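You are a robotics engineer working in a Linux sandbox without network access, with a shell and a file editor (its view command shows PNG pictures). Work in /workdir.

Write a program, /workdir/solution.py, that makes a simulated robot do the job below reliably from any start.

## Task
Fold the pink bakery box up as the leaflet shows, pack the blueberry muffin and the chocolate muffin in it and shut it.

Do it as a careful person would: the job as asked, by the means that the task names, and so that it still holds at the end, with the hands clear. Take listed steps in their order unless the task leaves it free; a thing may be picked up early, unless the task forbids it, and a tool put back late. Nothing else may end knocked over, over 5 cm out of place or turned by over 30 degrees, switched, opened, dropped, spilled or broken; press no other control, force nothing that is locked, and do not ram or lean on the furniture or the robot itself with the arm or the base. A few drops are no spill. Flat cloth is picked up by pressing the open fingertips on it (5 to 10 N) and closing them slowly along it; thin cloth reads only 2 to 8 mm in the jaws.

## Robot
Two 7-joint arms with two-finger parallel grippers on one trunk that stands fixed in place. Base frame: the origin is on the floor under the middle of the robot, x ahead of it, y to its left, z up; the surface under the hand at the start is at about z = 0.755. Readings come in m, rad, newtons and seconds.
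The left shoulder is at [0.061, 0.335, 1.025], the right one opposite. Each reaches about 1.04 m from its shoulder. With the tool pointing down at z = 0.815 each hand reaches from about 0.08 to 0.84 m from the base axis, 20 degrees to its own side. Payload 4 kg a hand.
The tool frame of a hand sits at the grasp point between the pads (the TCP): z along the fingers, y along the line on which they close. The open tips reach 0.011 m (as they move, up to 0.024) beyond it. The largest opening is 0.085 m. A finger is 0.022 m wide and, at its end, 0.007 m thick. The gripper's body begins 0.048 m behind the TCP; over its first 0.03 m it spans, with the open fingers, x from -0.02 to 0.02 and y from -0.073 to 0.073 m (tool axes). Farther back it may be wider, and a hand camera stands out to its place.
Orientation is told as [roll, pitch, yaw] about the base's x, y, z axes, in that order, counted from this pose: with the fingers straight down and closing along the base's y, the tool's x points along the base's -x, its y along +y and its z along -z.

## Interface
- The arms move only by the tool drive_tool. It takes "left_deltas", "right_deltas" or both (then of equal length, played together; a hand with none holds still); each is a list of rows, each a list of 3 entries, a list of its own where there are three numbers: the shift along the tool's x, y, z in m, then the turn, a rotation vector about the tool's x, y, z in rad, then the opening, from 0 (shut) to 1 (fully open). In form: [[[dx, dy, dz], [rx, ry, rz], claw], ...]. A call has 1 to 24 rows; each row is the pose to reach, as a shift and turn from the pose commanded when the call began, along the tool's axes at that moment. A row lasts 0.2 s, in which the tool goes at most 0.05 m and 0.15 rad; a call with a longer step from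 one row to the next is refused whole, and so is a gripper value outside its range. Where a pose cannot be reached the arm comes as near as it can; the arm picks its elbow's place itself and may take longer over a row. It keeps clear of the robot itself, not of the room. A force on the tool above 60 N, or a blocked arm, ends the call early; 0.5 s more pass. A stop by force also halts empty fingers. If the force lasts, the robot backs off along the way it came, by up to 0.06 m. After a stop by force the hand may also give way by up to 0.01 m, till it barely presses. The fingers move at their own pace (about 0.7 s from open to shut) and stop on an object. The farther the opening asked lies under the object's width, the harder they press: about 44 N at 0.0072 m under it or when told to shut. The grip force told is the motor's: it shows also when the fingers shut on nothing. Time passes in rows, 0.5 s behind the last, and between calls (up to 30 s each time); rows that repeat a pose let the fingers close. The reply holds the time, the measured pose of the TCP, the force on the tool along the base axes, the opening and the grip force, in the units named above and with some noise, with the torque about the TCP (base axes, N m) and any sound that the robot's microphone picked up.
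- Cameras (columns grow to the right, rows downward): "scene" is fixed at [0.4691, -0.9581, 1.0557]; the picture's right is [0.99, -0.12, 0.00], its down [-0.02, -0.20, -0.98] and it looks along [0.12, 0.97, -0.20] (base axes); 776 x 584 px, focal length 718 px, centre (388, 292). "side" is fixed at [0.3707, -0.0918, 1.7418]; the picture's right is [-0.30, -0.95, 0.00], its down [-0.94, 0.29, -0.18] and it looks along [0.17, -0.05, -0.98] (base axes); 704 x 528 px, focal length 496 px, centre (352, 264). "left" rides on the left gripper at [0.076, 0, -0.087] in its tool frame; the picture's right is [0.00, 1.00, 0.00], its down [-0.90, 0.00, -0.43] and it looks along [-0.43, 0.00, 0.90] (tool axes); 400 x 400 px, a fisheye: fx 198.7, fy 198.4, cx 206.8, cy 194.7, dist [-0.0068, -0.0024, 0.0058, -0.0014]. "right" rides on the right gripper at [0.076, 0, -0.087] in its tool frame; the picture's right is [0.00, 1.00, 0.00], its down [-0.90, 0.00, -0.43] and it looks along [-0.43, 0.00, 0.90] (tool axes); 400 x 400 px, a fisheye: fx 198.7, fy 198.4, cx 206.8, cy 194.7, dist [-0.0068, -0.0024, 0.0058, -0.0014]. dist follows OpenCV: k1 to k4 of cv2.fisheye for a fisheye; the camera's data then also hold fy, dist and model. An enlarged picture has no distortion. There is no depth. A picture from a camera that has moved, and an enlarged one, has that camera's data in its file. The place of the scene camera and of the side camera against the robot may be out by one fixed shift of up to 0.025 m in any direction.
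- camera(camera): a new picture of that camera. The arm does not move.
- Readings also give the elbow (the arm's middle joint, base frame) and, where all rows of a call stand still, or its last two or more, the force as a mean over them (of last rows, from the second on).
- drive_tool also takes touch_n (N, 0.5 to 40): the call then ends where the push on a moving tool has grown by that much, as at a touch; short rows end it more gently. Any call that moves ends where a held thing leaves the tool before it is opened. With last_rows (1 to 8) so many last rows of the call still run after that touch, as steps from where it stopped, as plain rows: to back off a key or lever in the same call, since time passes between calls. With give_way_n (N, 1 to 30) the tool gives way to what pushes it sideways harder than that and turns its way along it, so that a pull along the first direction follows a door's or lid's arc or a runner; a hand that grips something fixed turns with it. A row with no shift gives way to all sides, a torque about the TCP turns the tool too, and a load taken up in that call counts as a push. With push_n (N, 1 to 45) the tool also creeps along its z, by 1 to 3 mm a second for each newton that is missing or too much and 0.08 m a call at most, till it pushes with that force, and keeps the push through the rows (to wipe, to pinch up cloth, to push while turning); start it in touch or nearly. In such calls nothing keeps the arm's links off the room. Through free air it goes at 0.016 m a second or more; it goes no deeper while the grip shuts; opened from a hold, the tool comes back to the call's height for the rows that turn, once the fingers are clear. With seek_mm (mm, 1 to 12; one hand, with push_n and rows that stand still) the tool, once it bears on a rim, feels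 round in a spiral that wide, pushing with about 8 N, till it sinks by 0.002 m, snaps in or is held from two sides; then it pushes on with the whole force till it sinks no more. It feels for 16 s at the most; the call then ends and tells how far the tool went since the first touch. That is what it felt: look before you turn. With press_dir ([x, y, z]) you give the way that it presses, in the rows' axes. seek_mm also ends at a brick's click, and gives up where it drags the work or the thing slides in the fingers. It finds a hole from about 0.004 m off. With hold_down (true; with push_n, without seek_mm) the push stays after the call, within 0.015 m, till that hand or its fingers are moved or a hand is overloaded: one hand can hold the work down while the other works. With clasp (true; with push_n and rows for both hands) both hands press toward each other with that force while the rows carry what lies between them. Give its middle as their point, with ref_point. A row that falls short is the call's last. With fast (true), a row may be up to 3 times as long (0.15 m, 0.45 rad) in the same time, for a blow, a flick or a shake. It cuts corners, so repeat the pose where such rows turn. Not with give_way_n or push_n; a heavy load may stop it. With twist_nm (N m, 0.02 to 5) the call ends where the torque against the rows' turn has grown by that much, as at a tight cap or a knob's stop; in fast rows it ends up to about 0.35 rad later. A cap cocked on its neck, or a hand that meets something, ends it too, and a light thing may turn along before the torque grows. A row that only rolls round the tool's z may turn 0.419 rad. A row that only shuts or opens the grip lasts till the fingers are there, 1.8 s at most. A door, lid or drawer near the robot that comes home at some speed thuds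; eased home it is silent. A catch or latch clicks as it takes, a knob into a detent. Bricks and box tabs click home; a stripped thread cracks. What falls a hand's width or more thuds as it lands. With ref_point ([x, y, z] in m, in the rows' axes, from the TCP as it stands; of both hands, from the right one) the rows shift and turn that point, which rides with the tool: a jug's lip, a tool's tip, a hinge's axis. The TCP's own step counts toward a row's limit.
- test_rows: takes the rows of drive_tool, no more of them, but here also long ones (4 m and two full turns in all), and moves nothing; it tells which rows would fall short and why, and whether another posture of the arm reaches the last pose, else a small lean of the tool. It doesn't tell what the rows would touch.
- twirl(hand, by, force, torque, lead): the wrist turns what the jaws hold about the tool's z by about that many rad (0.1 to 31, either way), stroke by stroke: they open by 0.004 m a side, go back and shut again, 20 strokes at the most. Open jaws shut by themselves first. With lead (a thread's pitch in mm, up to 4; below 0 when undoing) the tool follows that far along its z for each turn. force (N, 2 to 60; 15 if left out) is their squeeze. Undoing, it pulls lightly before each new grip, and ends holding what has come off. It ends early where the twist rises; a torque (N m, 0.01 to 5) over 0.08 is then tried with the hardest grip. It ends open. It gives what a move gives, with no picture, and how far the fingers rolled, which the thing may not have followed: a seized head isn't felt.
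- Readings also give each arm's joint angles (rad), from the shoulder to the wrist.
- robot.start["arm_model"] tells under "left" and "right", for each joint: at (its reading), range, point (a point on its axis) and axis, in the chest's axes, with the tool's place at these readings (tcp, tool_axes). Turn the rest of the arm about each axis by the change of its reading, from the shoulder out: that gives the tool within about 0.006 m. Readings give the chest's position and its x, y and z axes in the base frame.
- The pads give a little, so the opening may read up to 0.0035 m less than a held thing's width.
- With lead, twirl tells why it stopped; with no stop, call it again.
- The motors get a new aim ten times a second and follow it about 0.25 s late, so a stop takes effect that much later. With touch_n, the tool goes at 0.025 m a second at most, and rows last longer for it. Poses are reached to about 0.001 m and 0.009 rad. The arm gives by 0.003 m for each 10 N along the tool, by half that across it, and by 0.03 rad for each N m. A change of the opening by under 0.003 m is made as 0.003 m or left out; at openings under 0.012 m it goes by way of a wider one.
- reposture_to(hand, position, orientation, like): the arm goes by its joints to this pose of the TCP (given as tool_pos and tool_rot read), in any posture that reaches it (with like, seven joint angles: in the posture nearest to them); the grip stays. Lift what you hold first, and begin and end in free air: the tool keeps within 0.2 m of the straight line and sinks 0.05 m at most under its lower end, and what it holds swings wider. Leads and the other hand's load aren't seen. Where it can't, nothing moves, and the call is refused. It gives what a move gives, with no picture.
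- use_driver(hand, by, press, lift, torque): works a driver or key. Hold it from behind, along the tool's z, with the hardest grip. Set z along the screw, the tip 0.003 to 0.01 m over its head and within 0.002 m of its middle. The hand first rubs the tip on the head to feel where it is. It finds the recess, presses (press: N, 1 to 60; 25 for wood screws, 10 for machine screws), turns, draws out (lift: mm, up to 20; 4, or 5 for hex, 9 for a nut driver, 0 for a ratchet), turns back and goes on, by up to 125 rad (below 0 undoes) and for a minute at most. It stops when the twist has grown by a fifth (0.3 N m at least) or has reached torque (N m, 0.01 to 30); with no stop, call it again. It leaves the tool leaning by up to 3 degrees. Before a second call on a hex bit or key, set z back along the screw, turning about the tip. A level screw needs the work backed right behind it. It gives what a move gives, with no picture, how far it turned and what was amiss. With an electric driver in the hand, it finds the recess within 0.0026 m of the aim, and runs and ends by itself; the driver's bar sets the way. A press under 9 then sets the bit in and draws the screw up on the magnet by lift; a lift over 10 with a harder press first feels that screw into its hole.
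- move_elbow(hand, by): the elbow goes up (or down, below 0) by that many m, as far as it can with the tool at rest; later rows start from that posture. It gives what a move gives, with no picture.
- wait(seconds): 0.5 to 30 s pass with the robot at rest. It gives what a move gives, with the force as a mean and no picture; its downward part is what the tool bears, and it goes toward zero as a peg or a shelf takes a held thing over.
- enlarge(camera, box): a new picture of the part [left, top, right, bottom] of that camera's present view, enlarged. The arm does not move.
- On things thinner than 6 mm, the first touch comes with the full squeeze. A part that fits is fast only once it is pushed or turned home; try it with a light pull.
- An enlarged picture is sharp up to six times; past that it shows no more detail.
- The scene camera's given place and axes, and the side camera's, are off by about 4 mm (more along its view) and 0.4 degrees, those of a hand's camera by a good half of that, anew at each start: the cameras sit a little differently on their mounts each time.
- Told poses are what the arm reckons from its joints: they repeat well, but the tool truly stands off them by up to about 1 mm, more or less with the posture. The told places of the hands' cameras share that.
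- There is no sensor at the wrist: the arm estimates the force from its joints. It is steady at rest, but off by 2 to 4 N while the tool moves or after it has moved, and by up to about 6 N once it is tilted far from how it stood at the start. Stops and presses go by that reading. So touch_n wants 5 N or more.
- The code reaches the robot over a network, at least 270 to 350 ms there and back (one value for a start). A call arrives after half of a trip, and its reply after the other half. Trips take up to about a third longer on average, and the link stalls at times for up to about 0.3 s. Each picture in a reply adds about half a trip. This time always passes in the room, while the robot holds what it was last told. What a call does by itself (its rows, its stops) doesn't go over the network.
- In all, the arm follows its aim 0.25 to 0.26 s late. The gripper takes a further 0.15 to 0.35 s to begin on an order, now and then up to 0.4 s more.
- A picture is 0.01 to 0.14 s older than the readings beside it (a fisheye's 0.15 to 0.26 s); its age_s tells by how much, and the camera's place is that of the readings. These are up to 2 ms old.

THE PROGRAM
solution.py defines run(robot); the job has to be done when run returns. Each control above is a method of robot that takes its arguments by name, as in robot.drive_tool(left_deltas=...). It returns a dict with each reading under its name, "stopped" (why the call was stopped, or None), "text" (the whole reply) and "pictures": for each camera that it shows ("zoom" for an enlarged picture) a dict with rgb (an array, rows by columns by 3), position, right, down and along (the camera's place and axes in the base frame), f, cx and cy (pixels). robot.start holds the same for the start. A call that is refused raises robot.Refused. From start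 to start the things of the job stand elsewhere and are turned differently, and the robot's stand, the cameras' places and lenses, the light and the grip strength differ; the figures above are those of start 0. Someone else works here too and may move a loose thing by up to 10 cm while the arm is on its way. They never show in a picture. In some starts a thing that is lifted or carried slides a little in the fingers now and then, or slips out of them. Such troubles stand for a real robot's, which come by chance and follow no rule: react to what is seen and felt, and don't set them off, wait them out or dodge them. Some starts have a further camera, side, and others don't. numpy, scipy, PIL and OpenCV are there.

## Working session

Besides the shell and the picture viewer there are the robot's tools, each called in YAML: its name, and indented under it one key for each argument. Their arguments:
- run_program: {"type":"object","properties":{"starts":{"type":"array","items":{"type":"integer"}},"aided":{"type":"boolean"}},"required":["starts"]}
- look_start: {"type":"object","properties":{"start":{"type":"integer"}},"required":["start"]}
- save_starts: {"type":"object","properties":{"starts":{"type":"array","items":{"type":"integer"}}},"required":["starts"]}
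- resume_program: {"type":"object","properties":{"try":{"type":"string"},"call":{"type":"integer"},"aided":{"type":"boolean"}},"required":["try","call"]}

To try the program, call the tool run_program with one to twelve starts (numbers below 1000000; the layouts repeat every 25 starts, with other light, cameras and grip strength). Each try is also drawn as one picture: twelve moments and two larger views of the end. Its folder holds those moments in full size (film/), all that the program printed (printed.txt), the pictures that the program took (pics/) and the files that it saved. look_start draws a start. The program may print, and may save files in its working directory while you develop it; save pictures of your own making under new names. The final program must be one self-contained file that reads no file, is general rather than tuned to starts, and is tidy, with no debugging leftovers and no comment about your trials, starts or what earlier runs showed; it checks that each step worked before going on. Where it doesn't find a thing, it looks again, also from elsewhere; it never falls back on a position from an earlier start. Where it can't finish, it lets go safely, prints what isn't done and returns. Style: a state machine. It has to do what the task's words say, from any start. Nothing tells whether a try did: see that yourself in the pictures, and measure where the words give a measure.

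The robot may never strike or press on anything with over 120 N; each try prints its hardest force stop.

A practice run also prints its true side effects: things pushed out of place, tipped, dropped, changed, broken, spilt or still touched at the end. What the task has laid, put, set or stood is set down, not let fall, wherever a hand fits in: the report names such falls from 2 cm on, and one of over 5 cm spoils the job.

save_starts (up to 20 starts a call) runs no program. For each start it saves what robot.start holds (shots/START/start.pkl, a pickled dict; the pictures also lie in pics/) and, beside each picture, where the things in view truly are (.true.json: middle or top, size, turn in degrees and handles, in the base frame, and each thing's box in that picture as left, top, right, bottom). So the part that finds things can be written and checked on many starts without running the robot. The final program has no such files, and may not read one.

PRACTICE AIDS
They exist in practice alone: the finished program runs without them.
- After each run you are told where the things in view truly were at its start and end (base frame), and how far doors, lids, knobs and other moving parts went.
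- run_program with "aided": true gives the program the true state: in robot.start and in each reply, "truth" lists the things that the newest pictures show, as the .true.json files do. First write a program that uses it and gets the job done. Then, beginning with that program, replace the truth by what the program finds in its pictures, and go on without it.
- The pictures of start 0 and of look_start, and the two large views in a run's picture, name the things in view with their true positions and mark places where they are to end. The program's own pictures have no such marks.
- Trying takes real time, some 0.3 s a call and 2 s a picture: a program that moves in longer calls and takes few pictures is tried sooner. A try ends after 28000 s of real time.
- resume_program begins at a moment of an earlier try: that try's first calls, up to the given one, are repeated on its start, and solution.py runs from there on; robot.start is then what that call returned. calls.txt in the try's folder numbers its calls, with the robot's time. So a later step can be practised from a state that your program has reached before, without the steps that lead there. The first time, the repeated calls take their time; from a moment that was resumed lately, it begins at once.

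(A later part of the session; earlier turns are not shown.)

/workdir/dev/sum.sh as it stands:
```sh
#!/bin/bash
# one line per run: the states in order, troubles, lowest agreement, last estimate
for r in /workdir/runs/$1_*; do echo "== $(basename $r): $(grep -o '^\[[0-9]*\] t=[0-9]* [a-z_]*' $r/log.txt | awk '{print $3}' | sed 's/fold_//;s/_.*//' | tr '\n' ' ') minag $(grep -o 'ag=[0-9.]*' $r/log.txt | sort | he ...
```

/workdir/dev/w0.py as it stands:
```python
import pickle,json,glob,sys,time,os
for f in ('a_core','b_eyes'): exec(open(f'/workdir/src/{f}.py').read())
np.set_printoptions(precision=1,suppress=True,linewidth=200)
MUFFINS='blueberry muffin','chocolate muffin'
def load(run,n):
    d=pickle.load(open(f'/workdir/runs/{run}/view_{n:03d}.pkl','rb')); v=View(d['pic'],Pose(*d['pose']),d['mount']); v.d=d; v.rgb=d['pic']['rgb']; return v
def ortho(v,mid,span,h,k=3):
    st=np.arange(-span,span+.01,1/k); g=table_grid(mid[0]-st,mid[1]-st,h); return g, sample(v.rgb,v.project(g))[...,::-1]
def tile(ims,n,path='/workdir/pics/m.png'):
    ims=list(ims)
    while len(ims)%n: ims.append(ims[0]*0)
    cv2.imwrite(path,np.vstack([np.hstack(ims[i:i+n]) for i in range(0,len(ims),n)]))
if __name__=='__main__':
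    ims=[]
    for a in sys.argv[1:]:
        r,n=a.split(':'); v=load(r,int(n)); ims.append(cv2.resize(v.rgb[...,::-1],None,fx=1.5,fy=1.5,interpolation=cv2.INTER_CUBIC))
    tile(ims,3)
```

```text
truly, at the start (base frame, m): pink bakery box middle [0.545, -0.127, 0.756], turned -34.0 degrees; blueberry muffin middle [0.633, 0.186, 0.787], turned -67.0 degrees; pink bakery box inside top [0.547, -0.123, 0.757], turned -34.0 degrees; chocolate muffin middle [0.541, 0.148, 0.787], turned -27.0 degrees; pink bakery box left front ear middle [0.428, -0.136, 0.756], turned to -0.0 degrees (shut 90.0, open 0.0); pink bakery box front wall middle [0.504, -0.188, 0.756], turned to 0.0 degrees (shut 90.0, open 0.0); muffin board middle [0.587, 0.167, 0.761], turned 113.0 degrees; pink bakery box left lid wing middle [0.551, 0.046, 0.756], turned to 0.0 degrees (shut 90.0, open 0.0); pink bakery box left back ear middle [0.508, -0.015, 0.756], turned to 0.0 degrees (shut 90.0, open 0.0); pink bakery box left outer wall middle [0.456, -0.068, 0.756], turned to -0.0 degrees (shut 90.0, open 0.0); pink bakery box left inner wall middle [0.401, -0.031, 0.756], turned to -0.0 degrees (shut 90.0, open 0.0); pink bakery box left wall top middle [0.428, -0.049, 0.756], turned to -0.0 degrees (shut 90.0, open 0.0); pink bakery box right front ear middle [0.582, -0.238, 0.756], turned to -0.0 degrees (shut 90.0, open 0.0); pink bakery box lid middle [0.627, -0.004, 0.756], turned to -0.0 degrees (shut 90.0, open 0.0); pink bakery box right outer wall middle [0.634, -0.186, 0.756], turned to -0.0 degrees (shut 90.0, open 0.0); pink bakery box tuck flap middle [0.666, 0.055, 0.756], turned to -0.0 degrees (shut 90.0, open 0.0)
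truly, at the end (base frame, m): pink bakery box middle [0.479, -0.187, 0.756], turned -87.0 degrees; blueberry muffin middle [0.493, -0.156, 0.777], turned -139.0 degrees; pink bakery box inside top [0.483, -0.187, 0.757], turned -87.0 degrees; chocolate muffin middle [0.496, -0.215, 0.777], turned -94.0 degrees; pink bakery box left wall top middle [0.476, -0.113, 0.818], turned to 87.2 degrees (shut 90.0, open 0.0); pink bakery box right wall top middle [0.483, -0.261, 0.818], turned to 88.2 degrees (shut 90.0, open 0.0); pink bakery box left outer wall middle [0.475, -0.111, 0.787], turned to 89.6 degrees (shut 90.0, open 0.0); pink bakery box right outer wall middle [0.483, -0.263, 0.787], turned to 89.6 degrees (shut 90.0, open 0.0); pink bakery box right front ear middle [0.457, -0.262, 0.785], turned to 89.4 degrees (shut 90.0, open 0.0); pink bakery box left front ear middle [0.45, -0.115, 0.785], turned to 89.3 degrees (shut 90.0, open 0.0); pink bakery box left inner wall middle [0.476, -0.116, 0.788], turned to 92.1 degrees (shut 90.0, open 0.0); pink bakery box right inner wall middle [0.482, -0.258, 0.788], turned to 91.2 degrees (shut 90.0, open 0.0); pink bakery box left lid wing middle [0.477, -0.123, 0.794], turned to 97.8 degrees (shut 90.0, open 0.0); pink bakery box right lid wing middle [0.483, -0.252, 0.793], turned to 95.9 degrees (shut 90.0, open 0.0); pink bakery box left back ear middle [0.5, -0.112, 0.785], turned to 89.4 degrees (shut 90.0, open 0.0); pink bakery box right back ear middle [0.507, -0.26, 0.785], turned to 89.4 degrees (shut 90.0, open 0.0)
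truly, parts that move: pink bakery box left front ear turns from 90 (shut) to 0 (open) degrees: -0 at the start, -27.7 to 153.1 on the way, 89.3 at the end; pink bakery box front wall turns from 90 (shut) to 0 (open) degrees: 0 at the start, 0 to 150.2 on the way, 89.2 at the end; pink bakery box left lid wing turns from 90 (shut) to 0 (open) degrees: 0 at the start, 0 to 165.5 on the way, 97.8 at the end; pink bakery box left back ear turns from 90 (shut) to 0 (open) degrees: 0 at the start, -19.8 to 154.5 on the way, 89.4 at the end; pink bakery box left outer wall turns from 90 (shut) to 0 (open) degrees: -0 at the start, -0 to 90.4 on the way, 89.6 at the end; pink bakery box left inner wall turns from 90 (shut) to 0 (open) degrees: -0 at the start, -0 to 107.3 on the way, 92.1 at the end; pink bakery box left wall top turns from 90 (shut) to 0 (open) degrees: -0 at the start, -0 to 88.4 on the way, 87.2 at the end; pink bakery box right front ear turns from 90 (shut) to 0 (open) degrees: -0 at the start, -27.7 to 155 on the way, 89.4 at the end
done

start 60: the program ran to its end; ended at 548 s after 195 calls; force stops 0; side effects: none; picture: runs/061_start60/film.png
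truly, at the start (base frame, m): pink bakery box middle [0.46, -0.143, 0.756], turned -51.0 degrees; blueberry muffin middle [0.472, 0.161, 0.787], turned 116.0 degrees; pink bakery box inside top [0.463, -0.14, 0.757], turned -51.0 degrees; chocolate muffin middle [0.563, 0.205, 0.787], turned 156.0 degrees; muffin board middle [0.518, 0.183, 0.761], turned -64.0 degrees; pink bakery box right outer wall middle [0.527, -0.226, 0.756], turned to -0.0 degrees (shut 90.0, open 0.0); pink bakery box right back ear middle [0.574, -0.17, 0.756], turned to 0.0 degrees (shut 90.0, open 0.0); pink bakery box back wall middle [0.519, -0.096, 0.756], turned to -0.0 degrees (shut 90.0, open 0.0); pink bakery box right wall top middle [0.548, -0.252, 0.756], turned to -0.0 degrees (shut 90.0, open 0.0); pink bakery box right front ear middle [0.461, -0.26, 0.756], turned to -0.0 degrees (shut 90.0, open 0.0); pink bakery box front wall middle [0.402, -0.189, 0.756], turned to 0.0 degrees (shut 90.0, open 0.0); pink bakery box right inner wall middle [0.568, -0.278, 0.756], turned to -0.0 degrees (shut 90.0, open 0.0); pink bakery box right lid wing middle [0.632, -0.121, 0.756], turned to 0.0 degrees (shut 90.0, open 0.0); pink bakery box lid middle [0.576, -0.051, 0.756], turned to -0.0 degrees (shut 90.0, open 0.0); pink bakery box left back ear middle [0.459, -0.026, 0.756], turned to 0.0 degrees (shut 90.0, open 0.0); pink bakery box left outer wall middle [0.393, -0.059, 0.756], turned to -0.0 degrees (shut 90.0, open 0.0)
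truly, at the end (base frame, m): pink bakery box middle [0.42, -0.189, 0.756], turned -87.0 degrees; blueberry muffin middle [0.437, -0.217, 0.777], turned 50.0 degrees; pink bakery box inside top [0.424, -0.189, 0.757], turned -87.0 degrees; chocolate muffin middle [0.435, -0.16, 0.777], turned 82.0 degrees; pink bakery box left wall top middle [0.417, -0.116, 0.818], turned to 87.2 degrees (shut 90.0, open 0.0); pink bakery box right wall top middle [0.424, -0.263, 0.818], turned to 90.9 degrees (shut 90.0, open 0.0); pink bakery box left outer wall middle [0.417, -0.113, 0.787], turned to 89.6 degrees (shut 90.0, open 0.0); pink bakery box right front ear middle [0.399, -0.264, 0.785], turned to 89.3 degrees (shut 90.0, open 0.0); pink bakery box right outer wall middle [0.424, -0.265, 0.787], turned to 89.6 degrees (shut 90.0, open 0.0); pink bakery box left inner wall middle [0.417, -0.119, 0.788], turned to 92.1 degrees (shut 90.0, open 0.0); pink bakery box left front ear middle [0.392, -0.117, 0.785], turned to 89.3 degrees (shut 90.0, open 0.0); pink bakery box left lid wing middle [0.419, -0.125, 0.793], turned to 97.0 degrees (shut 90.0, open 0.0); pink bakery box right inner wall middle [0.424, -0.26, 0.788], turned to 88.5 degrees (shut 90.0, open 0.0); pink bakery box right lid wing middle [0.424, -0.254, 0.793], turned to 96.5 degrees (shut 90.0, open 0.0); pink bakery box left back ear middle [0.441, -0.115, 0.785], turned to 89.4 degrees (shut 90.0, open 0.0); pink bakery box right back ear middle [0.448, -0.262, 0.785], turned to 89.4 degrees (shut 90.0, open 0.0)
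truly, parts that move: pink bakery box right outer wall turns from 90 (shut) to 0 (open) degrees: -0 at the start, -0 to 90.4 on the way, 89.6 at the end; pink bakery box right back ear turns from 90 (shut) to 0 (open) degrees: 0 at the start, -14.3 to 151.5 on the way, 89.4 at the end; pink bakery box back wall turns from 90 (shut) to 0 (open) degrees: -0 at the start, -0 to 145.1 on the way, 91.2 at the end; pink bakery box right wall top turns from 90 (shut) to 0 (open) degrees: -0 at the start, -0 to 91.3 on the way, 90.9 at the end; pink bakery box right front ear turns from 90 (shut) to 0 (open) degrees: -0 at the start, -29.5 to 152.9 on the way, 89.3 at the end; pink bakery box front wall turns from 90 (shut) to 0 (open) degrees: 0 at the start, 0 to 150.8 on the way, 89.2 at the end; pink bakery box right inner wall turns from 90 (shut) to 0 (open) degrees: -0 at the start, -0 to 99.1 on the way, 88.5 at the end; pink bakery box right lid wing turns from 90 (shut) to 0 (open) degrees: 0 at the start, -0.4 to 163.6 on the way, 96.5 at the end
done

start 63: the program ran to its end; ended at 590 s after 205 calls; force stops 0; side effects: none; picture: runs/061_start63/film.png
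truly, at the start (base frame, m): pink bakery box middle [0.45, -0.239, 0.756], turned -110.0 degrees; blueberry muffin middle [0.485, 0.03, 0.787], turned 105.0 degrees; pink bakery box inside top [0.454, -0.24, 0.757], turned -110.0 degrees; chocolate muffin middle [0.581, 0.056, 0.787], turned 145.0 degrees; pink bakery box right lid wing middle [0.557, -0.375, 0.756], turned to 0.0 degrees (shut 90.0, open 0.0); pink bakery box right back ear middle [0.486, -0.35, 0.756], turned to 0.0 degrees (shut 90.0, open 0.0); pink bakery box lid middle [0.588, -0.29, 0.756], turned to -0.0 degrees (shut 90.0, open 0.0); pink bakery box right wall top middle [0.401, -0.37, 0.756], turned to -0.0 degrees (shut 90.0, open 0.0); pink bakery box right outer wall middle [0.412, -0.339, 0.756], turned to -0.0 degrees (shut 90.0, open 0.0); pink bakery box right inner wall middle [0.389, -0.401, 0.756], turned to -0.0 degrees (shut 90.0, open 0.0); pink bakery box back wall middle [0.52, -0.265, 0.756], turned to -0.0 degrees (shut 90.0, open 0.0); pink bakery box tuck flap middle [0.654, -0.315, 0.756], turned to -0.0 degrees (shut 90.0, open 0.0); pink bakery box right front ear middle [0.35, -0.3, 0.756], turned to -0.0 degrees (shut 90.0, open 0.0); pink bakery box left lid wing middle [0.62, -0.206, 0.756], turned to 0.0 degrees (shut 90.0, open 0.0); pink bakery box left back ear middle [0.55, -0.178, 0.756], turned to 0.0 degrees (shut 90.0, open 0.0); pink bakery box front wall middle [0.38, -0.213, 0.756], turned to 0.0 degrees (shut 90.0, open 0.0)
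truly, at the end (base frame, m): pink bakery box middle [0.423, -0.288, 0.756], turned -92.0 degrees; blueberry muffin middle [0.437, -0.317, 0.777], turned 48.0 degrees; pink bakery box inside top [0.427, -0.288, 0.757], turned -92.0 degrees; chocolate muffin middle [0.438, -0.258, 0.777], turned 80.0 degrees; pink bakery box left wall top middle [0.426, -0.214, 0.818], turned to 87.6 degrees (shut 90.0, open 0.0); pink bakery box right wall top middle [0.42, -0.361, 0.818], turned to 90.3 degrees (shut 90.0, open 0.0); pink bakery box left outer wall middle [0.426, -0.212, 0.787], turned to 89.6 degrees (shut 90.0, open 0.0); pink bakery box left front ear middle [0.4, -0.213, 0.785], turned to 89.4 degrees (shut 90.0, open 0.0); pink bakery box right outer wall middle [0.42, -0.364, 0.787], turned to 89.6 degrees (shut 90.0, open 0.0); pink bakery box right front ear middle [0.395, -0.36, 0.785], turned to 89.4 degrees (shut 90.0, open 0.0); pink bakery box left inner wall middle [0.425, -0.217, 0.788], turned to 91.7 degrees (shut 90.0, open 0.0); pink bakery box left lid wing middle [0.426, -0.223, 0.793], turned to 96.1 degrees (shut 90.0, open 0.0); pink bakery box right inner wall middle [0.42, -0.358, 0.788], turned to 89.0 degrees (shut 90.0, open 0.0); pink bakery box right lid wing middle [0.421, -0.352, 0.793], turned to 97.4 degrees (shut 90.0, open 0.0); pink bakery box left back ear middle [0.45, -0.215, 0.785], turned to 89.4 degrees (shut 90.0, open 0.0); pink bakery box right back ear middle [0.444, -0.362, 0.785], turned to 89.4 degrees (shut 90.0, open 0.0)
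truly, parts that move: pink bakery box right lid wing turns from 90 (shut) to 0 (open) degrees: 0 at the start, -0.7 to 165.5 on the way, 97.4 at the end; pink bakery box right back ear turns from 90 (shut) to 0 (open) degrees: 0 at the start, -19.5 to 152.6 on the way, 89.4 at the end; pink bakery box lid turns from 90 (shut) to 0 (open) degrees: -0 at the start, -0.7 to 91.5 on the way, 91.5 at the end; pink bakery box right wall top turns from 90 (shut) to 0 (open) degrees: -0 at the start, -0 to 90.3 on the way, 90.3 at the end; pink bakery box right outer wall turns from 90 (shut) to 0 (open) degrees: -0 at the start, -0 to 90.4 on the way, 89.6 at the end; pink bakery box right inner wall turns from 90 (shut) to 0 (open) degrees: -0 at the start, -0 to 107.5 on the way, 89 at the end; pink bakery box back wall turns from 90 (shut) to 0 (open) degrees: -0 at the start, -0 to 146.5 on the way, 91.2 at the end; pink bakery box tuck flap turns from 90 (shut) to 0 (open) degrees: -0 at the start, -0 to 113.8 on the way, 88.1 at the end
done

start 65: the program ran to its end; ended at 526 s after 188 calls; force stops 0; side effects: none; picture: runs/061_start65/film.png
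truly, at the start (base frame, m): pink bakery box middle [0.523, -0.042, 0.756], turned -109.0 degrees; blueberry muffin middle [0.573, 0.266, 0.787], turned 62.0 degrees; pink bakery box inside top [0.527, -0.043, 0.757], turned -109.0 degrees; chocolate muffin middle [0.661, 0.219, 0.787], turned 102.0 degrees; pink bakery box right back ear middle [0.563, -0.152, 0.756], turned to 0.0 degrees (shut 90.0, open 0.0); pink bakery box back wall middle [0.594, -0.066, 0.756], turned to -0.0 degrees (shut 90.0, open 0.0); pink bakery box right outer wall middle [0.489, -0.143, 0.756], turned to -0.0 degrees (shut 90.0, open 0.0); pink bakery box right wall top middle [0.479, -0.175, 0.756], turned to -0.0 degrees (shut 90.0, open 0.0); pink bakery box right front ear middle [0.425, -0.106, 0.756], turned to -0.0 degrees (shut 90.0, open 0.0); pink bakery box front wall middle [0.453, -0.018, 0.756], turned to 0.0 degrees (shut 90.0, open 0.0); pink bakery box right lid wing middle [0.635, -0.174, 0.756], turned to 0.0 degrees (shut 90.0, open 0.0); pink bakery box lid middle [0.664, -0.089, 0.756], turned to -0.0 degrees (shut 90.0, open 0.0); pink bakery box right inner wall middle [0.468, -0.206, 0.756], turned to -0.0 degrees (shut 90.0, open 0.0); pink bakery box left back ear middle [0.622, 0.022, 0.756], turned to 0.0 degrees (shut 90.0, open 0.0); pink bakery box left outer wall middle [0.558, 0.06, 0.756], turned to -0.0 degrees (shut 90.0, open 0.0); pink bakery box left front ear middle [0.484, 0.069, 0.756], turned to -0.0 degrees (shut 90.0, open 0.0)
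truly, at the end (base frame, m): pink bakery box middle [0.482, -0.19, 0.756], turned -94.0 degrees; blueberry muffin middle [0.499, -0.16, 0.777], turned -24.0 degrees; pink bakery box inside top [0.486, -0.19, 0.757], turned -94.0 degrees; chocolate muffin middle [0.495, -0.219, 0.777], turned 18.0 degrees; pink bakery box left wall top middle [0.487, -0.116, 0.818], turned to 87.3 degrees (shut 90.0, open 0.0); pink bakery box right wall top middle [0.477, -0.263, 0.818], turned to 89.4 degrees (shut 90.0, open 0.0); pink bakery box left outer wall middle [0.488, -0.114, 0.787], turned to 89.6 degrees (shut 90.0, open 0.0); pink bakery box left front ear middle [0.462, -0.114, 0.785], turned to 89.3 degrees (shut 90.0, open 0.0); pink bakery box right outer wall middle [0.477, -0.265, 0.787], turned to 89.6 degrees (shut 90.0, open 0.0); pink bakery box right front ear middle [0.452, -0.261, 0.785], turned to 89.3 degrees (shut 90.0, open 0.0); pink bakery box left inner wall middle [0.487, -0.119, 0.788], turned to 92.0 degrees (shut 90.0, open 0.0); pink bakery box left lid wing middle [0.488, -0.125, 0.793], turned to 95.9 degrees (shut 90.0, open 0.0); pink bakery box right inner wall middle [0.477, -0.26, 0.788], turned to 89.9 degrees (shut 90.0, open 0.0); pink bakery box right lid wing middle [0.479, -0.255, 0.793], turned to 96.3 degrees (shut 90.0, open 0.0); pink bakery box left back ear middle [0.512, -0.118, 0.785], turned to 89.4 degrees (shut 90.0, open 0.0); pink bakery box lid middle [0.482, -0.19, 0.816], turned to 91.5 degrees (shut 90.0, open 0.0)
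truly, parts that move: pink bakery box right back ear turns from 90 (shut) to 0 (open) degrees: 0 at the start, -17.8 to 153.4 on the way, 89.4 at the end; pink bakery box back wall turns from 90 (shut) to 0 (open) degrees: -0 at the start, -0 to 145.9 on the way, 91.1 at the end; pink bakery box right outer wall turns from 90 (shut) to 0 (open) degrees: -0 at the start, -0 to 90.4 on the way, 89.6 at the end; pink bakery box right wall top turns from 90 (shut) to 0 (open) degrees: -0 at the start, -0 to 89.4 on the way, 89.4 at the end; pink bakery box right front ear turns from 90 (shut) to 0 (open) degrees: -0 at the start, -27.7 to 153.5 on the way, 89.3 at the end; pink bakery box front wall turns from 90 (shut) to 0 (open) degrees: 0 at the start, 0 to 150.3 on the way, 89.2 at the end; pink bakery box right lid wing turns from 90 (shut) to 0 (open) degrees: 0 at the start, -0.3 to 163.7 on the way, 96.3 at the end; pink bakery box lid turns from 90 (shut) to 0 (open) degrees: -0 at the start, -2.5 to 91.5 on the way, 91.5 at the end
done

start 68: the program ran to its end; ended at 557 s after 197 calls; force stops 0; side effects: none; picture: runs/061_start68/film.png
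truly, at the start (base frame, m): pink bakery box middle [0.45, -0.042, 0.756], turned -90.0 degrees; blueberry muffin middle [0.548, 0.237, 0.788], turned -67.0 degrees; pink bakery box inside top [0.454, -0.042, 0.757], turned -90.0 degrees; chocolate muffin middle [0.455, 0.199, 0.788], turned -27.0 degrees; muffin board middle [0.502, 0.218, 0.762], turned 113.0 degrees; pink bakery box right outer wall middle [0.451, -0.149, 0.756], turned to 0.0 degrees (shut 90.0, open 0.0); pink bakery box right wall top middle [0.451, -0.182, 0.756], turned to -0.0 degrees (shut 90.0, open 0.0); pink bakery box right front ear middle [0.378, -0.135, 0.756], turned to 0.0 degrees (shut 90.0, open 0.0); pink bakery box left inner wall middle [0.449, 0.131, 0.756], turned to -0.1 degrees (shut 90.0, open 0.0); pink bakery box right back ear middle [0.523, -0.134, 0.756], turned to 0.0 degrees (shut 90.0, open 0.0); pink bakery box right inner wall middle [0.451, -0.215, 0.756], turned to -0.0 degrees (shut 90.0, open 0.0); pink bakery box front wall middle [0.376, -0.043, 0.756], turned to 0.0 degrees (shut 90.0, open 0.0); pink bakery box back wall middle [0.525, -0.042, 0.756], turned to -0.0 degrees (shut 90.0, open 0.0); pink bakery box left wall top middle [0.45, 0.098, 0.756], turned to -0.1 degrees (shut 90.0, open 0.0); pink bakery box right lid wing middle [0.599, -0.132, 0.756], turned to 0.0 degrees (shut 90.0, open 0.0); pink bakery box lid middle [0.598, -0.041, 0.756], turned to 0.0 degrees (shut 90.0, open 0.0)
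truly, at the end (base frame, m): pink bakery box middle [0.425, -0.188, 0.756], turned -86.0 degrees; blueberry muffin middle [0.438, -0.154, 0.777], turned -139.0 degrees; pink bakery box inside top [0.429, -0.188, 0.757], turned -86.0 degrees; chocolate muffin middle [0.443, -0.218, 0.777], turned -96.0 degrees; pink bakery box left wall top middle [0.42, -0.114, 0.818], turned to 88.5 degrees (shut 90.0, open 0.0); pink bakery box right wall top middle [0.43, -0.261, 0.818], turned to 88.7 degrees (shut 90.0, open 0.0); pink bakery box left outer wall middle [0.42, -0.112, 0.787], turned to 89.6 degrees (shut 90.0, open 0.0); pink bakery box left front ear middle [0.395, -0.116, 0.785], turned to 89.3 degrees (shut 90.0, open 0.0); pink bakery box left inner wall middle [0.42, -0.117, 0.788], turned to 90.9 degrees (shut 90.0, open 0.0); pink bakery box right outer wall middle [0.431, -0.264, 0.787], turned to 89.6 degrees (shut 90.0, open 0.0); pink bakery box right front ear middle [0.405, -0.263, 0.785], turned to 89.4 degrees (shut 90.0, open 0.0); pink bakery box left lid wing middle [0.421, -0.123, 0.793], turned to 96.1 degrees (shut 90.0, open 0.0); pink bakery box right inner wall middle [0.43, -0.259, 0.788], turned to 90.6 degrees (shut 90.0, open 0.0); pink bakery box left back ear middle [0.444, -0.113, 0.785], turned to 89.4 degrees (shut 90.0, open 0.0); pink bakery box right lid wing middle [0.431, -0.253, 0.793], turned to 96.1 degrees (shut 90.0, open 0.0); pink bakery box right back ear middle [0.455, -0.259, 0.785], turned to 89.4 degrees (shut 90.0, open 0.0)
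truly, parts that move: pink bakery box right outer wall turns from 90 (shut) to 0 (open) degrees: 0 at the start, 0 to 90.4 on the way, 89.6 at the end; pink bakery box right wall top turns from 90 (shut) to 0 (open) degrees: -0 at the start, -0 to 88.7 on the way, 88.7 at the end; pink bakery box right front ear turns from 90 (shut) to 0 (open) degrees: 0 at the start, -33.4 to 154.3 on the way, 89.4 at the end; pink bakery box left inner wall turns from 90 (shut) to 0 (open) degrees: -0.1 at the start, -0.1 to 106.3 on the way, 90.9 at the end; pink bakery box right back ear turns from 90 (shut) to 0 (open) degrees: 0 at the start, -13.3 to 153.9 on the way, 89.4 at the end; pink bakery box right inner wall turns from 90 (shut) to 0 (open) degrees: -0 at the start, -0 to 105.7 on the way, 90.6 at the end; pink bakery box front wall turns from 90 (shut) to 0 (open) degrees: 0 at the start, 0 to 151.7 on the way, 89.2 at the end; pink bakery box back wall turns from 90 (shut) to 0 (open) degrees: -0 at the start, -0 to 144.6 on the way, 91.1 at the end
done

start 72: the program ran to its end; ended at 549 s after 194 calls; force stops 0; side effects: none; picture: runs/061_start72/film.png
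truly, at the start (base frame, m): pink bakery box middle [0.506, -0.135, 0.756], turned -91.0 degrees; blueberry muffin middle [0.478, 0.162, 0.787], turned 84.0 degrees; pink bakery box inside top [0.51, -0.135, 0.757], turned -91.0 degrees; chocolate muffin middle [0.577, 0.152, 0.787], turned 124.0 degrees; pink bakery box right outer wall middle [0.505, -0.242, 0.756], turned to -0.0 degrees (shut 90.0, open 0.0); pink bakery box right wall top middle [0.504, -0.275, 0.756], turned to -0.0 degrees (shut 90.0, open 0.0); pink bakery box right front ear middle [0.432, -0.226, 0.756], turned to -0.0 degrees (shut 90.0, open 0.0); pink bakery box right inner wall middle [0.504, -0.308, 0.756], turned to -0.0 degrees (shut 90.0, open 0.0); pink bakery box right back ear middle [0.577, -0.228, 0.756], turned to 0.0 degrees (shut 90.0, open 0.0); muffin board middle [0.528, 0.157, 0.761], turned -96.0 degrees; pink bakery box front wall middle [0.432, -0.134, 0.756], turned to 0.0 degrees (shut 90.0, open 0.0); pink bakery box back wall middle [0.58, -0.136, 0.756], turned to -0.0 degrees (shut 90.0, open 0.0); pink bakery box right lid wing middle [0.653, -0.227, 0.756], turned to 0.0 degrees (shut 90.0, open 0.0); pink bakery box left inner wall middle [0.508, 0.038, 0.756], turned to -0.0 degrees (shut 90.0, open 0.0); pink bakery box lid middle [0.654, -0.137, 0.756], turned to -0.0 degrees (shut 90.0, open 0.0); pink bakery box left wall top middle [0.507, 0.005, 0.756], turned to -0.0 degrees (shut 90.0, open 0.0)
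truly, at the end (base frame, m): pink bakery box middle [0.424, -0.185, 0.756], turned -93.0 degrees; blueberry muffin middle [0.438, -0.214, 0.777], turned 12.0 degrees; pink bakery box inside top [0.428, -0.185, 0.757], turned -93.0 degrees; chocolate muffin middle [0.441, -0.155, 0.777], turned 48.0 degrees; pink bakery box left wall top middle [0.428, -0.111, 0.818], turned to 87.8 degrees (shut 90.0, open 0.0); pink bakery box right wall top middle [0.42, -0.258, 0.818], turned to 90.3 degrees (shut 90.0, open 0.0); pink bakery box left outer wall middle [0.428, -0.109, 0.787], turned to 89.6 degrees (shut 90.0, open 0.0); pink bakery box left front ear middle [0.403, -0.11, 0.785], turned to 89.3 degrees (shut 90.0, open 0.0); pink bakery box right outer wall middle [0.419, -0.261, 0.787], turned to 89.6 degrees (shut 90.0, open 0.0); pink bakery box right front ear middle [0.394, -0.257, 0.785], turned to 89.4 degrees (shut 90.0, open 0.0); pink bakery box left inner wall middle [0.428, -0.114, 0.788], turned to 91.6 degrees (shut 90.0, open 0.0); pink bakery box left lid wing middle [0.429, -0.12, 0.793], turned to 96.4 degrees (shut 90.0, open 0.0); pink bakery box right inner wall middle [0.42, -0.256, 0.788], turned to 89.0 degrees (shut 90.0, open 0.0); pink bakery box right lid wing middle [0.421, -0.25, 0.793], turned to 95.7 degrees (shut 90.0, open 0.0); pink bakery box left back ear middle [0.452, -0.113, 0.785], turned to 89.4 degrees (shut 90.0, open 0.0); pink bakery box right back ear middle [0.444, -0.26, 0.785], turned to 89.4 degrees (shut 90.0, open 0.0)
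truly, parts that move: pink bakery box right outer wall turns from 90 (shut) to 0 (open) degrees: -0 at the start, -0 to 90.4 on the way, 89.6 at the end; pink bakery box right wall top turns from 90 (shut) to 0 (open) degrees: -0 at the start, -0 to 93.9 on the way, 90.3 at the end; pink bakery box right front ear turns from 90 (shut) to 0 (open) degrees: -0 at the start, -27.7 to 155.2 on the way, 89.4 at the end; pink bakery box right inner wall turns from 90 (shut) to 0 (open) degrees: -0 at the start, -0 to 106.1 on the way, 89 at the end; pink bakery box right back ear turns from 90 (shut) to 0 (open) degrees: 0 at the start, -19.3 to 154.8 on the way, 89.4 at the end; pink bakery box front wall turns from 90 (shut) to 0 (open) degrees: 0 at the start, 0 to 150.2 on the way, 89.2 at the end; pink bakery box back wall turns from 90 (shut) to 0 (open) degrees: -0 at the start, -0 to 146.4 on the way, 90.8 at the end; pink bakery box right lid wing turns from 90 (shut) to 0 (open) degrees: 0 at the start, -1.1 to 163.8 on the way, 95.7 at the end
done

start 73: the program ran to its end; ended at 235 s after 108 calls; force stops 0; side effects: none; picture: runs/061_start73/film.png
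truly, at the start (base frame, m): pink bakery box middle [0.493, -0.063, 0.756], turned -52.0 degrees; blueberry muffin middle [0.498, 0.259, 0.787], turned 73.0 degrees; pink bakery box inside top [0.496, -0.06, 0.757], turned -52.0 degrees; chocolate muffin middle [0.594, 0.23, 0.787], turned 113.0 degrees; pink bakery box right front ear middle [0.493, -0.18, 0.756], turned to -0.0 degrees (shut 90.0, open 0.0); pink bakery box right outer wall middle [0.559, -0.147, 0.756], turned to -0.0 degrees (shut 90.0, open 0.0); pink bakery box right wall top middle [0.58, -0.173, 0.756], turned to -0.0 degrees (shut 90.0, open 0.0); pink bakery box right inner wall middle [0.6, -0.199, 0.756], turned to -0.0 degrees (shut 90.0, open 0.0); pink bakery box front wall middle [0.435, -0.108, 0.756], turned to 0.0 degrees (shut 90.0, open 0.0); pink bakery box right back ear middle [0.607, -0.09, 0.756], turned to 0.0 degrees (shut 90.0, open 0.0); pink bakery box back wall middle [0.552, -0.016, 0.756], turned to -0.0 degrees (shut 90.0, open 0.0); muffin board middle [0.546, 0.244, 0.761], turned -107.0 degrees; pink bakery box left front ear middle [0.379, -0.035, 0.756], turned to -0.0 degrees (shut 90.0, open 0.0); pink bakery box right lid wing middle [0.665, -0.042, 0.756], turned to 0.0 degrees (shut 90.0, open 0.0); pink bakery box left outer wall middle [0.427, 0.022, 0.756], turned to -0.0 degrees (shut 90.0, open 0.0); pink bakery box lid middle [0.61, 0.029, 0.756], turned to -0.0 degrees (shut 90.0, open 0.0)
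truly, at the end (base frame, m): pink bakery box middle [0.493, -0.063, 0.756], turned -52.0 degrees; blueberry muffin middle [0.498, 0.259, 0.787], turned 73.0 degrees; pink bakery box inside top [0.496, -0.06, 0.757], turned -52.0 degrees; chocolate muffin middle [0.594, 0.23, 0.787], turned 113.0 degrees; pink bakery box right inner wall middle [0.6, -0.199, 0.756], turned to -0.0 degrees (shut 90.0, open 0.0); pink bakery box right wall top middle [0.58, -0.173, 0.756], turned to -0.0 degrees (shut 90.0, open 0.0); pink bakery box left inner wall middle [0.387, 0.073, 0.756], turned to -0.0 degrees (shut 90.0, open 0.0); pink bakery box left wall top middle [0.407, 0.048, 0.756], turned to -0.0 degrees (shut 90.0, open 0.0); pink bakery box right outer wall middle [0.559, -0.147, 0.756], turned to -0.0 degrees (shut 90.0, open 0.0); pink bakery box left outer wall middle [0.427, 0.022, 0.756], turned to -0.0 degrees (shut 90.0, open 0.0); pink bakery box left front ear middle [0.379, -0.035, 0.756], turned to -0.0 degrees (shut 90.0, open 0.0); pink bakery box right front ear middle [0.493, -0.18, 0.756], turned to -0.0 degrees (shut 90.0, open 0.0); pink bakery box left back ear middle [0.494, 0.055, 0.756], turned to 0.0 degrees (shut 90.0, open 0.0); pink bakery box right back ear middle [0.607, -0.09, 0.756], turned to 0.0 degrees (shut 90.0, open 0.0); pink bakery box front wall middle [0.435, -0.108, 0.756], turned to 0.0 degrees (shut 90.0, open 0.0); pink bakery box left lid wing middle [0.554, 0.1, 0.756], turned to 0.0 degrees (shut 90.0, open 0.0)
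truly, parts that move: pink bakery box right front ear turns from 90 (shut) to 0 (open) degrees: -0 at the start, -0 to -0 on the way, -0 at the end; pink bakery box right outer wall turns from 90 (shut) to 0 (open) degrees: -0 at the start, -0 to -0 on the way, -0 at the end; pink bakery box right wall top turns from 90 (shut) to 0 (open) degrees: -0 at the start, -0 to -0 on the way, -0 at the end; pink bakery box right inner wall turns from 90 (shut) to 0 (open) degrees: -0 at the start, -0 to -0 on the way, -0 at the end; pink bakery box front wall turns from 90 (shut) to 0 (open) degrees: 0 at the start, 0 to 0 on the way, 0 at the end; pink bakery box right back ear turns from 90 (shut) to 0 (open) degrees: 0 at the start, 0 to 0 on the way, 0 at the end; pink bakery box back wall turns from 90 (shut) to 0 (open) degrees: -0 at the start, -0 to -0 on the way, -0 at the end; pink bakery box left front ear turns from 90 (shut) to 0 (open) degrees: -0 at the start, -0 to -0 on the way, -0 at the end
survey: not in sight: blueberry muffin
retreat: a hand fell short
survey: not in sight: blueberry muffin
retreat: a hand fell short
survey: not in sight: blueberry muffin
retreat: a hand fell short
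survey: not in sight: blueberry muffin
retreat: a hand fell short
survey: not in sight: blueberry muffin
retreat: a hand fell short
survey: not in sight: blueberry muffin
retreat: a hand fell short
not done from this step on: survey
```

```bash
cd /workdir; dev/sum.sh 061 | grep -v '^\[' | cut -c1-190 | grep -v -E 'blue None|fell short|not in sight'; echo; sed -n '1,200p' runs/061_start54/log.txt | cut -c1-170 | tail -22; echo; head -12 runs/061_start57/log.txt | cut -c1-170; echo; head -12 runs/061_start73/log.txt | cut -c1-200
```

```text
== 061_start50: survey place lift back front ears ears lean side side pack seek pack seek far near shut  minag ag=0.96
== 061_start51: survey place lift back front ears ears lean side side pack seek pack seek far near shut  minag ag=0.89
== 061_start52: survey pull pull pull place lift back front ears ears lean side latch latch side pack seek pack seek far far near shut  minag ag=0.80
== 061_start54: survey place lift back front ears ears lean side side side side side latch latch latch latch latch latch  minag ag=0.90
== 061_start57: survey place lift back front ears ears lean side side pack seek pack seek far far far far far far  minag ag=0.85
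== 061_start59: survey place place lift back front ears ears lean side side pack seek pack seek far near shut  minag ag=0.96
== 061_start60: survey place place lift back front ears ears lean side side pack seek pack seek far near shut  minag ag=0.97
== 061_start63: survey place lift back front ears ears lean side side pack seek pack seek far far near shut  minag ag=0.81
== 061_start65: survey place lift back front ears ears lean side side pack seek pack seek far near shut  minag ag=0.96
== 061_start68: survey pull place lift back front ears ears lean side side pack seek pack seek far near shut  minag ag=0.88
== 061_start72: survey place place lift back front ears ears lean side side pack seek pack seek far near shut  minag ag=0.96
== 061_start73:  minag 

[34] t=99 fold_back [ 415.8 -232.1  -89.9] [-0.5  0.1] ag=0.99 flo=0 bac=86 lid=2 lbe=-6 rbe=-8 (2s)
[42] t=129 fold_front [ 418.9 -230.8  -92.1] [-1.2  3.1] ag=0.97 fro=89 lfe=-14 rfe=-14 (2s)
[53] t=171 fold_ears -1 [ 419.2 -230.7  -92.1] [-0.1  0.3] ag=0.97 fro=81 bac=77 lfe=92 lbe=93 (1s)
[64] t=211 fold_ears 1 [ 419.7 -230.7  -91.6] [-0.   0.5] ag=0.98 bac=80 rfe=94 rbe=92 (2s)
[71] t=232 lean_back [ 418.2 -230.8  -91.6] [ 0.1 -1.5] ag=0.99 fro=90 bac=64 (1s)
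  TXT 82 ['heard: click']
[88] t=285 fold_side 1 [ 417.6 -231.3  -91.5] [ 0.5 -0.6] ag=1.00 fro=90 bac=69 lid=0 rfe=89 rbe=89 ro=89 rt=89 ri=89 (2s)
  TXT 99 ['heard: click']
[105] t=336 fold_side -1 [ 418.5 -231.6  -91.5] [0.3 0.9] ag=0.99 fro=90 lo=94 lt=0 li=76 (2s)
   reposture 121 left [-0.349, 0.993, -1.262, 2.042, 0.873, 0.3, 0.325]
[123] t=396 fold_side -1 [ 419.1 -231.2  -91.2] [-0.3  0.6] ag=0.99 fro=90 lo=93 lt=0 li=77 (2s)
   reposture 139 left [-0.349, 0.986, -1.255, 2.047, 0.871, 0.291, 0.319]
[141] t=455 fold_side -1 [ 419.9 -231.3  -90.9] [0.1 0.8] ag=0.99 fro=90 lo=93 lt=0 li=77 (2s)
   reposture 157 left [-0.346, 0.979, -1.244, 2.053, 0.869, 0.276, 0.319]
[159] t=510 fold_side -1 [ 420.9 -231.4  -90.9] [-0.  1.] ag=0.99 fro=90 lfe=89 lbe=89 lo=89 lt=89 li=89 (2s)
[168] t=536 latch -1 [ 421.9 -231.5  -90.9] [0.1 1. ] ag=1.00 fro=90 lo=89 lt=89 li=89 (2s)
[177] t=562 latch -1 [ 422.5 -231.4  -90.9] [-0.1  0.5] ag=0.99 fro=90 lo=89 lt=89 li=89 (2s)
[186] t=588 latch -1 [ 423.3 -231.1  -90.9] [-0.3  0.8] ag=0.99 fro=90 tuc=2 lo=89 lt=89 li=89 (2s)
[195] t=614 latch -1 [ 424.3 -231.1  -90.9] [-0.  1.] ag=0.99 fro=90 lo=89 lt=89 li=89 (2s)
[204] t=640 latch -1 [ 424.9 -231.6  -90.7] [0.5 0.7] ag=1.00 fro=90 lo=89 lt=89 li=89 (2s)
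[213] t=666 latch -1 [ 425.4 -231.2  -90.7] [-0.4  0.5] ag=0.99 fro=90 lo=89 lt=89 li=89 (2s)
not done from this step on: latch

     8 blue [643.1 113.  767. ] <- 0.74 [644.1 114. ] 0.88 [643.1 113. ] 0.69 [645.1 115. ] 0.84 [644.1 110. ]
     8 choc [740.1 135.  767. ] <- 0.87 [741.1 135. ] 0.85 [740.1 135. ] 0.90 [747.1 137. ] 0.87 [746.1 132. ]
[11] t=30 survey [ 644.3 -171.   -67.6] [1.3 1.8] ag=0.99  (0s)
[16] t=43 place [ 561.8 -213.6  -88.6] [0.7 5.3] ag=0.99  (0s)
[24] t=66 lift_lid [ 563.6 -212.9  -89.1] [-0.7  1.8] ag=0.97 flo=30 bac=-0 (1s)
[34] t=101 fold_back [ 563.2 -211.4  -87.6] [-1.5 -0.5] ag=0.95 flo=1 fro=-2 bac=86 lid=6 lbe=-5 rbe=-7 (3s)
   reposture 41 left [-0.387, 1.197, -1.354, 1.688, 0.813, 0.604, 0.562]
   reposture 42 right [-0.99, 1.11, -1.014, 1.306, 0.119, 1.309, 1.803]
[44] t=134 fold_front [ 574.5 -207.3  -96.2] [-3.6 11.5] ag=0.93 fro=84 lfe=-1 rfe=1 (2s)
[55] t=176 fold_ears -1 [ 574.8 -207.3  -96.2] [-0.   0.3] ag=0.85 fro=76 bac=76 tuc=31 lfe=92 lbe=90 (1s)
[66] t=217 fold_ears 1 [ 575.8 -207.9  -96.1] [0.4 1.1] ag=0.98 bac=80 tuc=-1 rfe=94 rbe=89 (2s)
[73] t=236 lean_back [ 574.7 -207.2  -96.3] [-0.6 -1.1] ag=0.97 fro=83 bac=66 lid=3 tuc=6 (1s)

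     8 blue None <- 0.18 [526.1 262. ] 0.71 [500.1 261. ] 0.18 [526.1 270. ] 0.65 [500.1 262. ]
     8 choc [595.1 232.  767. ] <- 0.77 [595.1 230. ] 0.79 [595.1 232. ] 0.76 [598.1 236. ] 0.79 [599.1 233. ]
     10 blue None <- 0.71 [500.1 261. ] 0.12 [482.1 247. ] 0.65 [500.1 262. ] 0.13 [493.1 262. ]
     12 blue None <- 0.12 [482.1 247. ] 0.14 [527.1 262. ] 0.13 [493.1 262. ] 0.14 [525.1 270. ]
     14 blue None <- 0.14 [527.1 262. ] 0.08 [520.1 258. ] 0.14 [525.1 270. ] 0.08 [522.1 269. ]
     16 blue None <- 0.02 [555.1 200. ] 0.02 [569.1 177. ] 0.00 [606.1 185. ] 0.02 [575.1 188. ]
survey: not in sight: blueberry muffin
  TXT 18 ['left hand out of reach, approached as far as the arm can: row 9 (row 9: joint 4 at its end (1 is at the shoulder); short by 0.016 m and 0.07 rad)']
retreat: a hand fell short
   reposture 19 left [-0.075, 0.721, -1.285, 1.285, 0.686, 1.607, 2.046]
   reposture 20 right [-0.85, 0.667, -1.492, 1.525, 0.665, 1.56, 2.512]
     26 blue None <- 0.25 [521.8 266. ] 0.70 [499.8 260. ] 0.26 [520.8 274. ] 0.64 [498.8 261. ]
```

```bash
cd /workdir; python3 dev/w0.py 061_start73:6 061_start73:8 061_start73:10 061_start73:12 061_start57:3 061_start57:4; python3 - <<'E'
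import cv2
im=cv2.imread('/workdir/pics/m.png'); cv2.imwrite('/workdir/pics/m.png',cv2.resize(im,None,fx=.8,fy=.8,interpolation=cv2.INTER_AREA))
E
```

```text
(no output)
```

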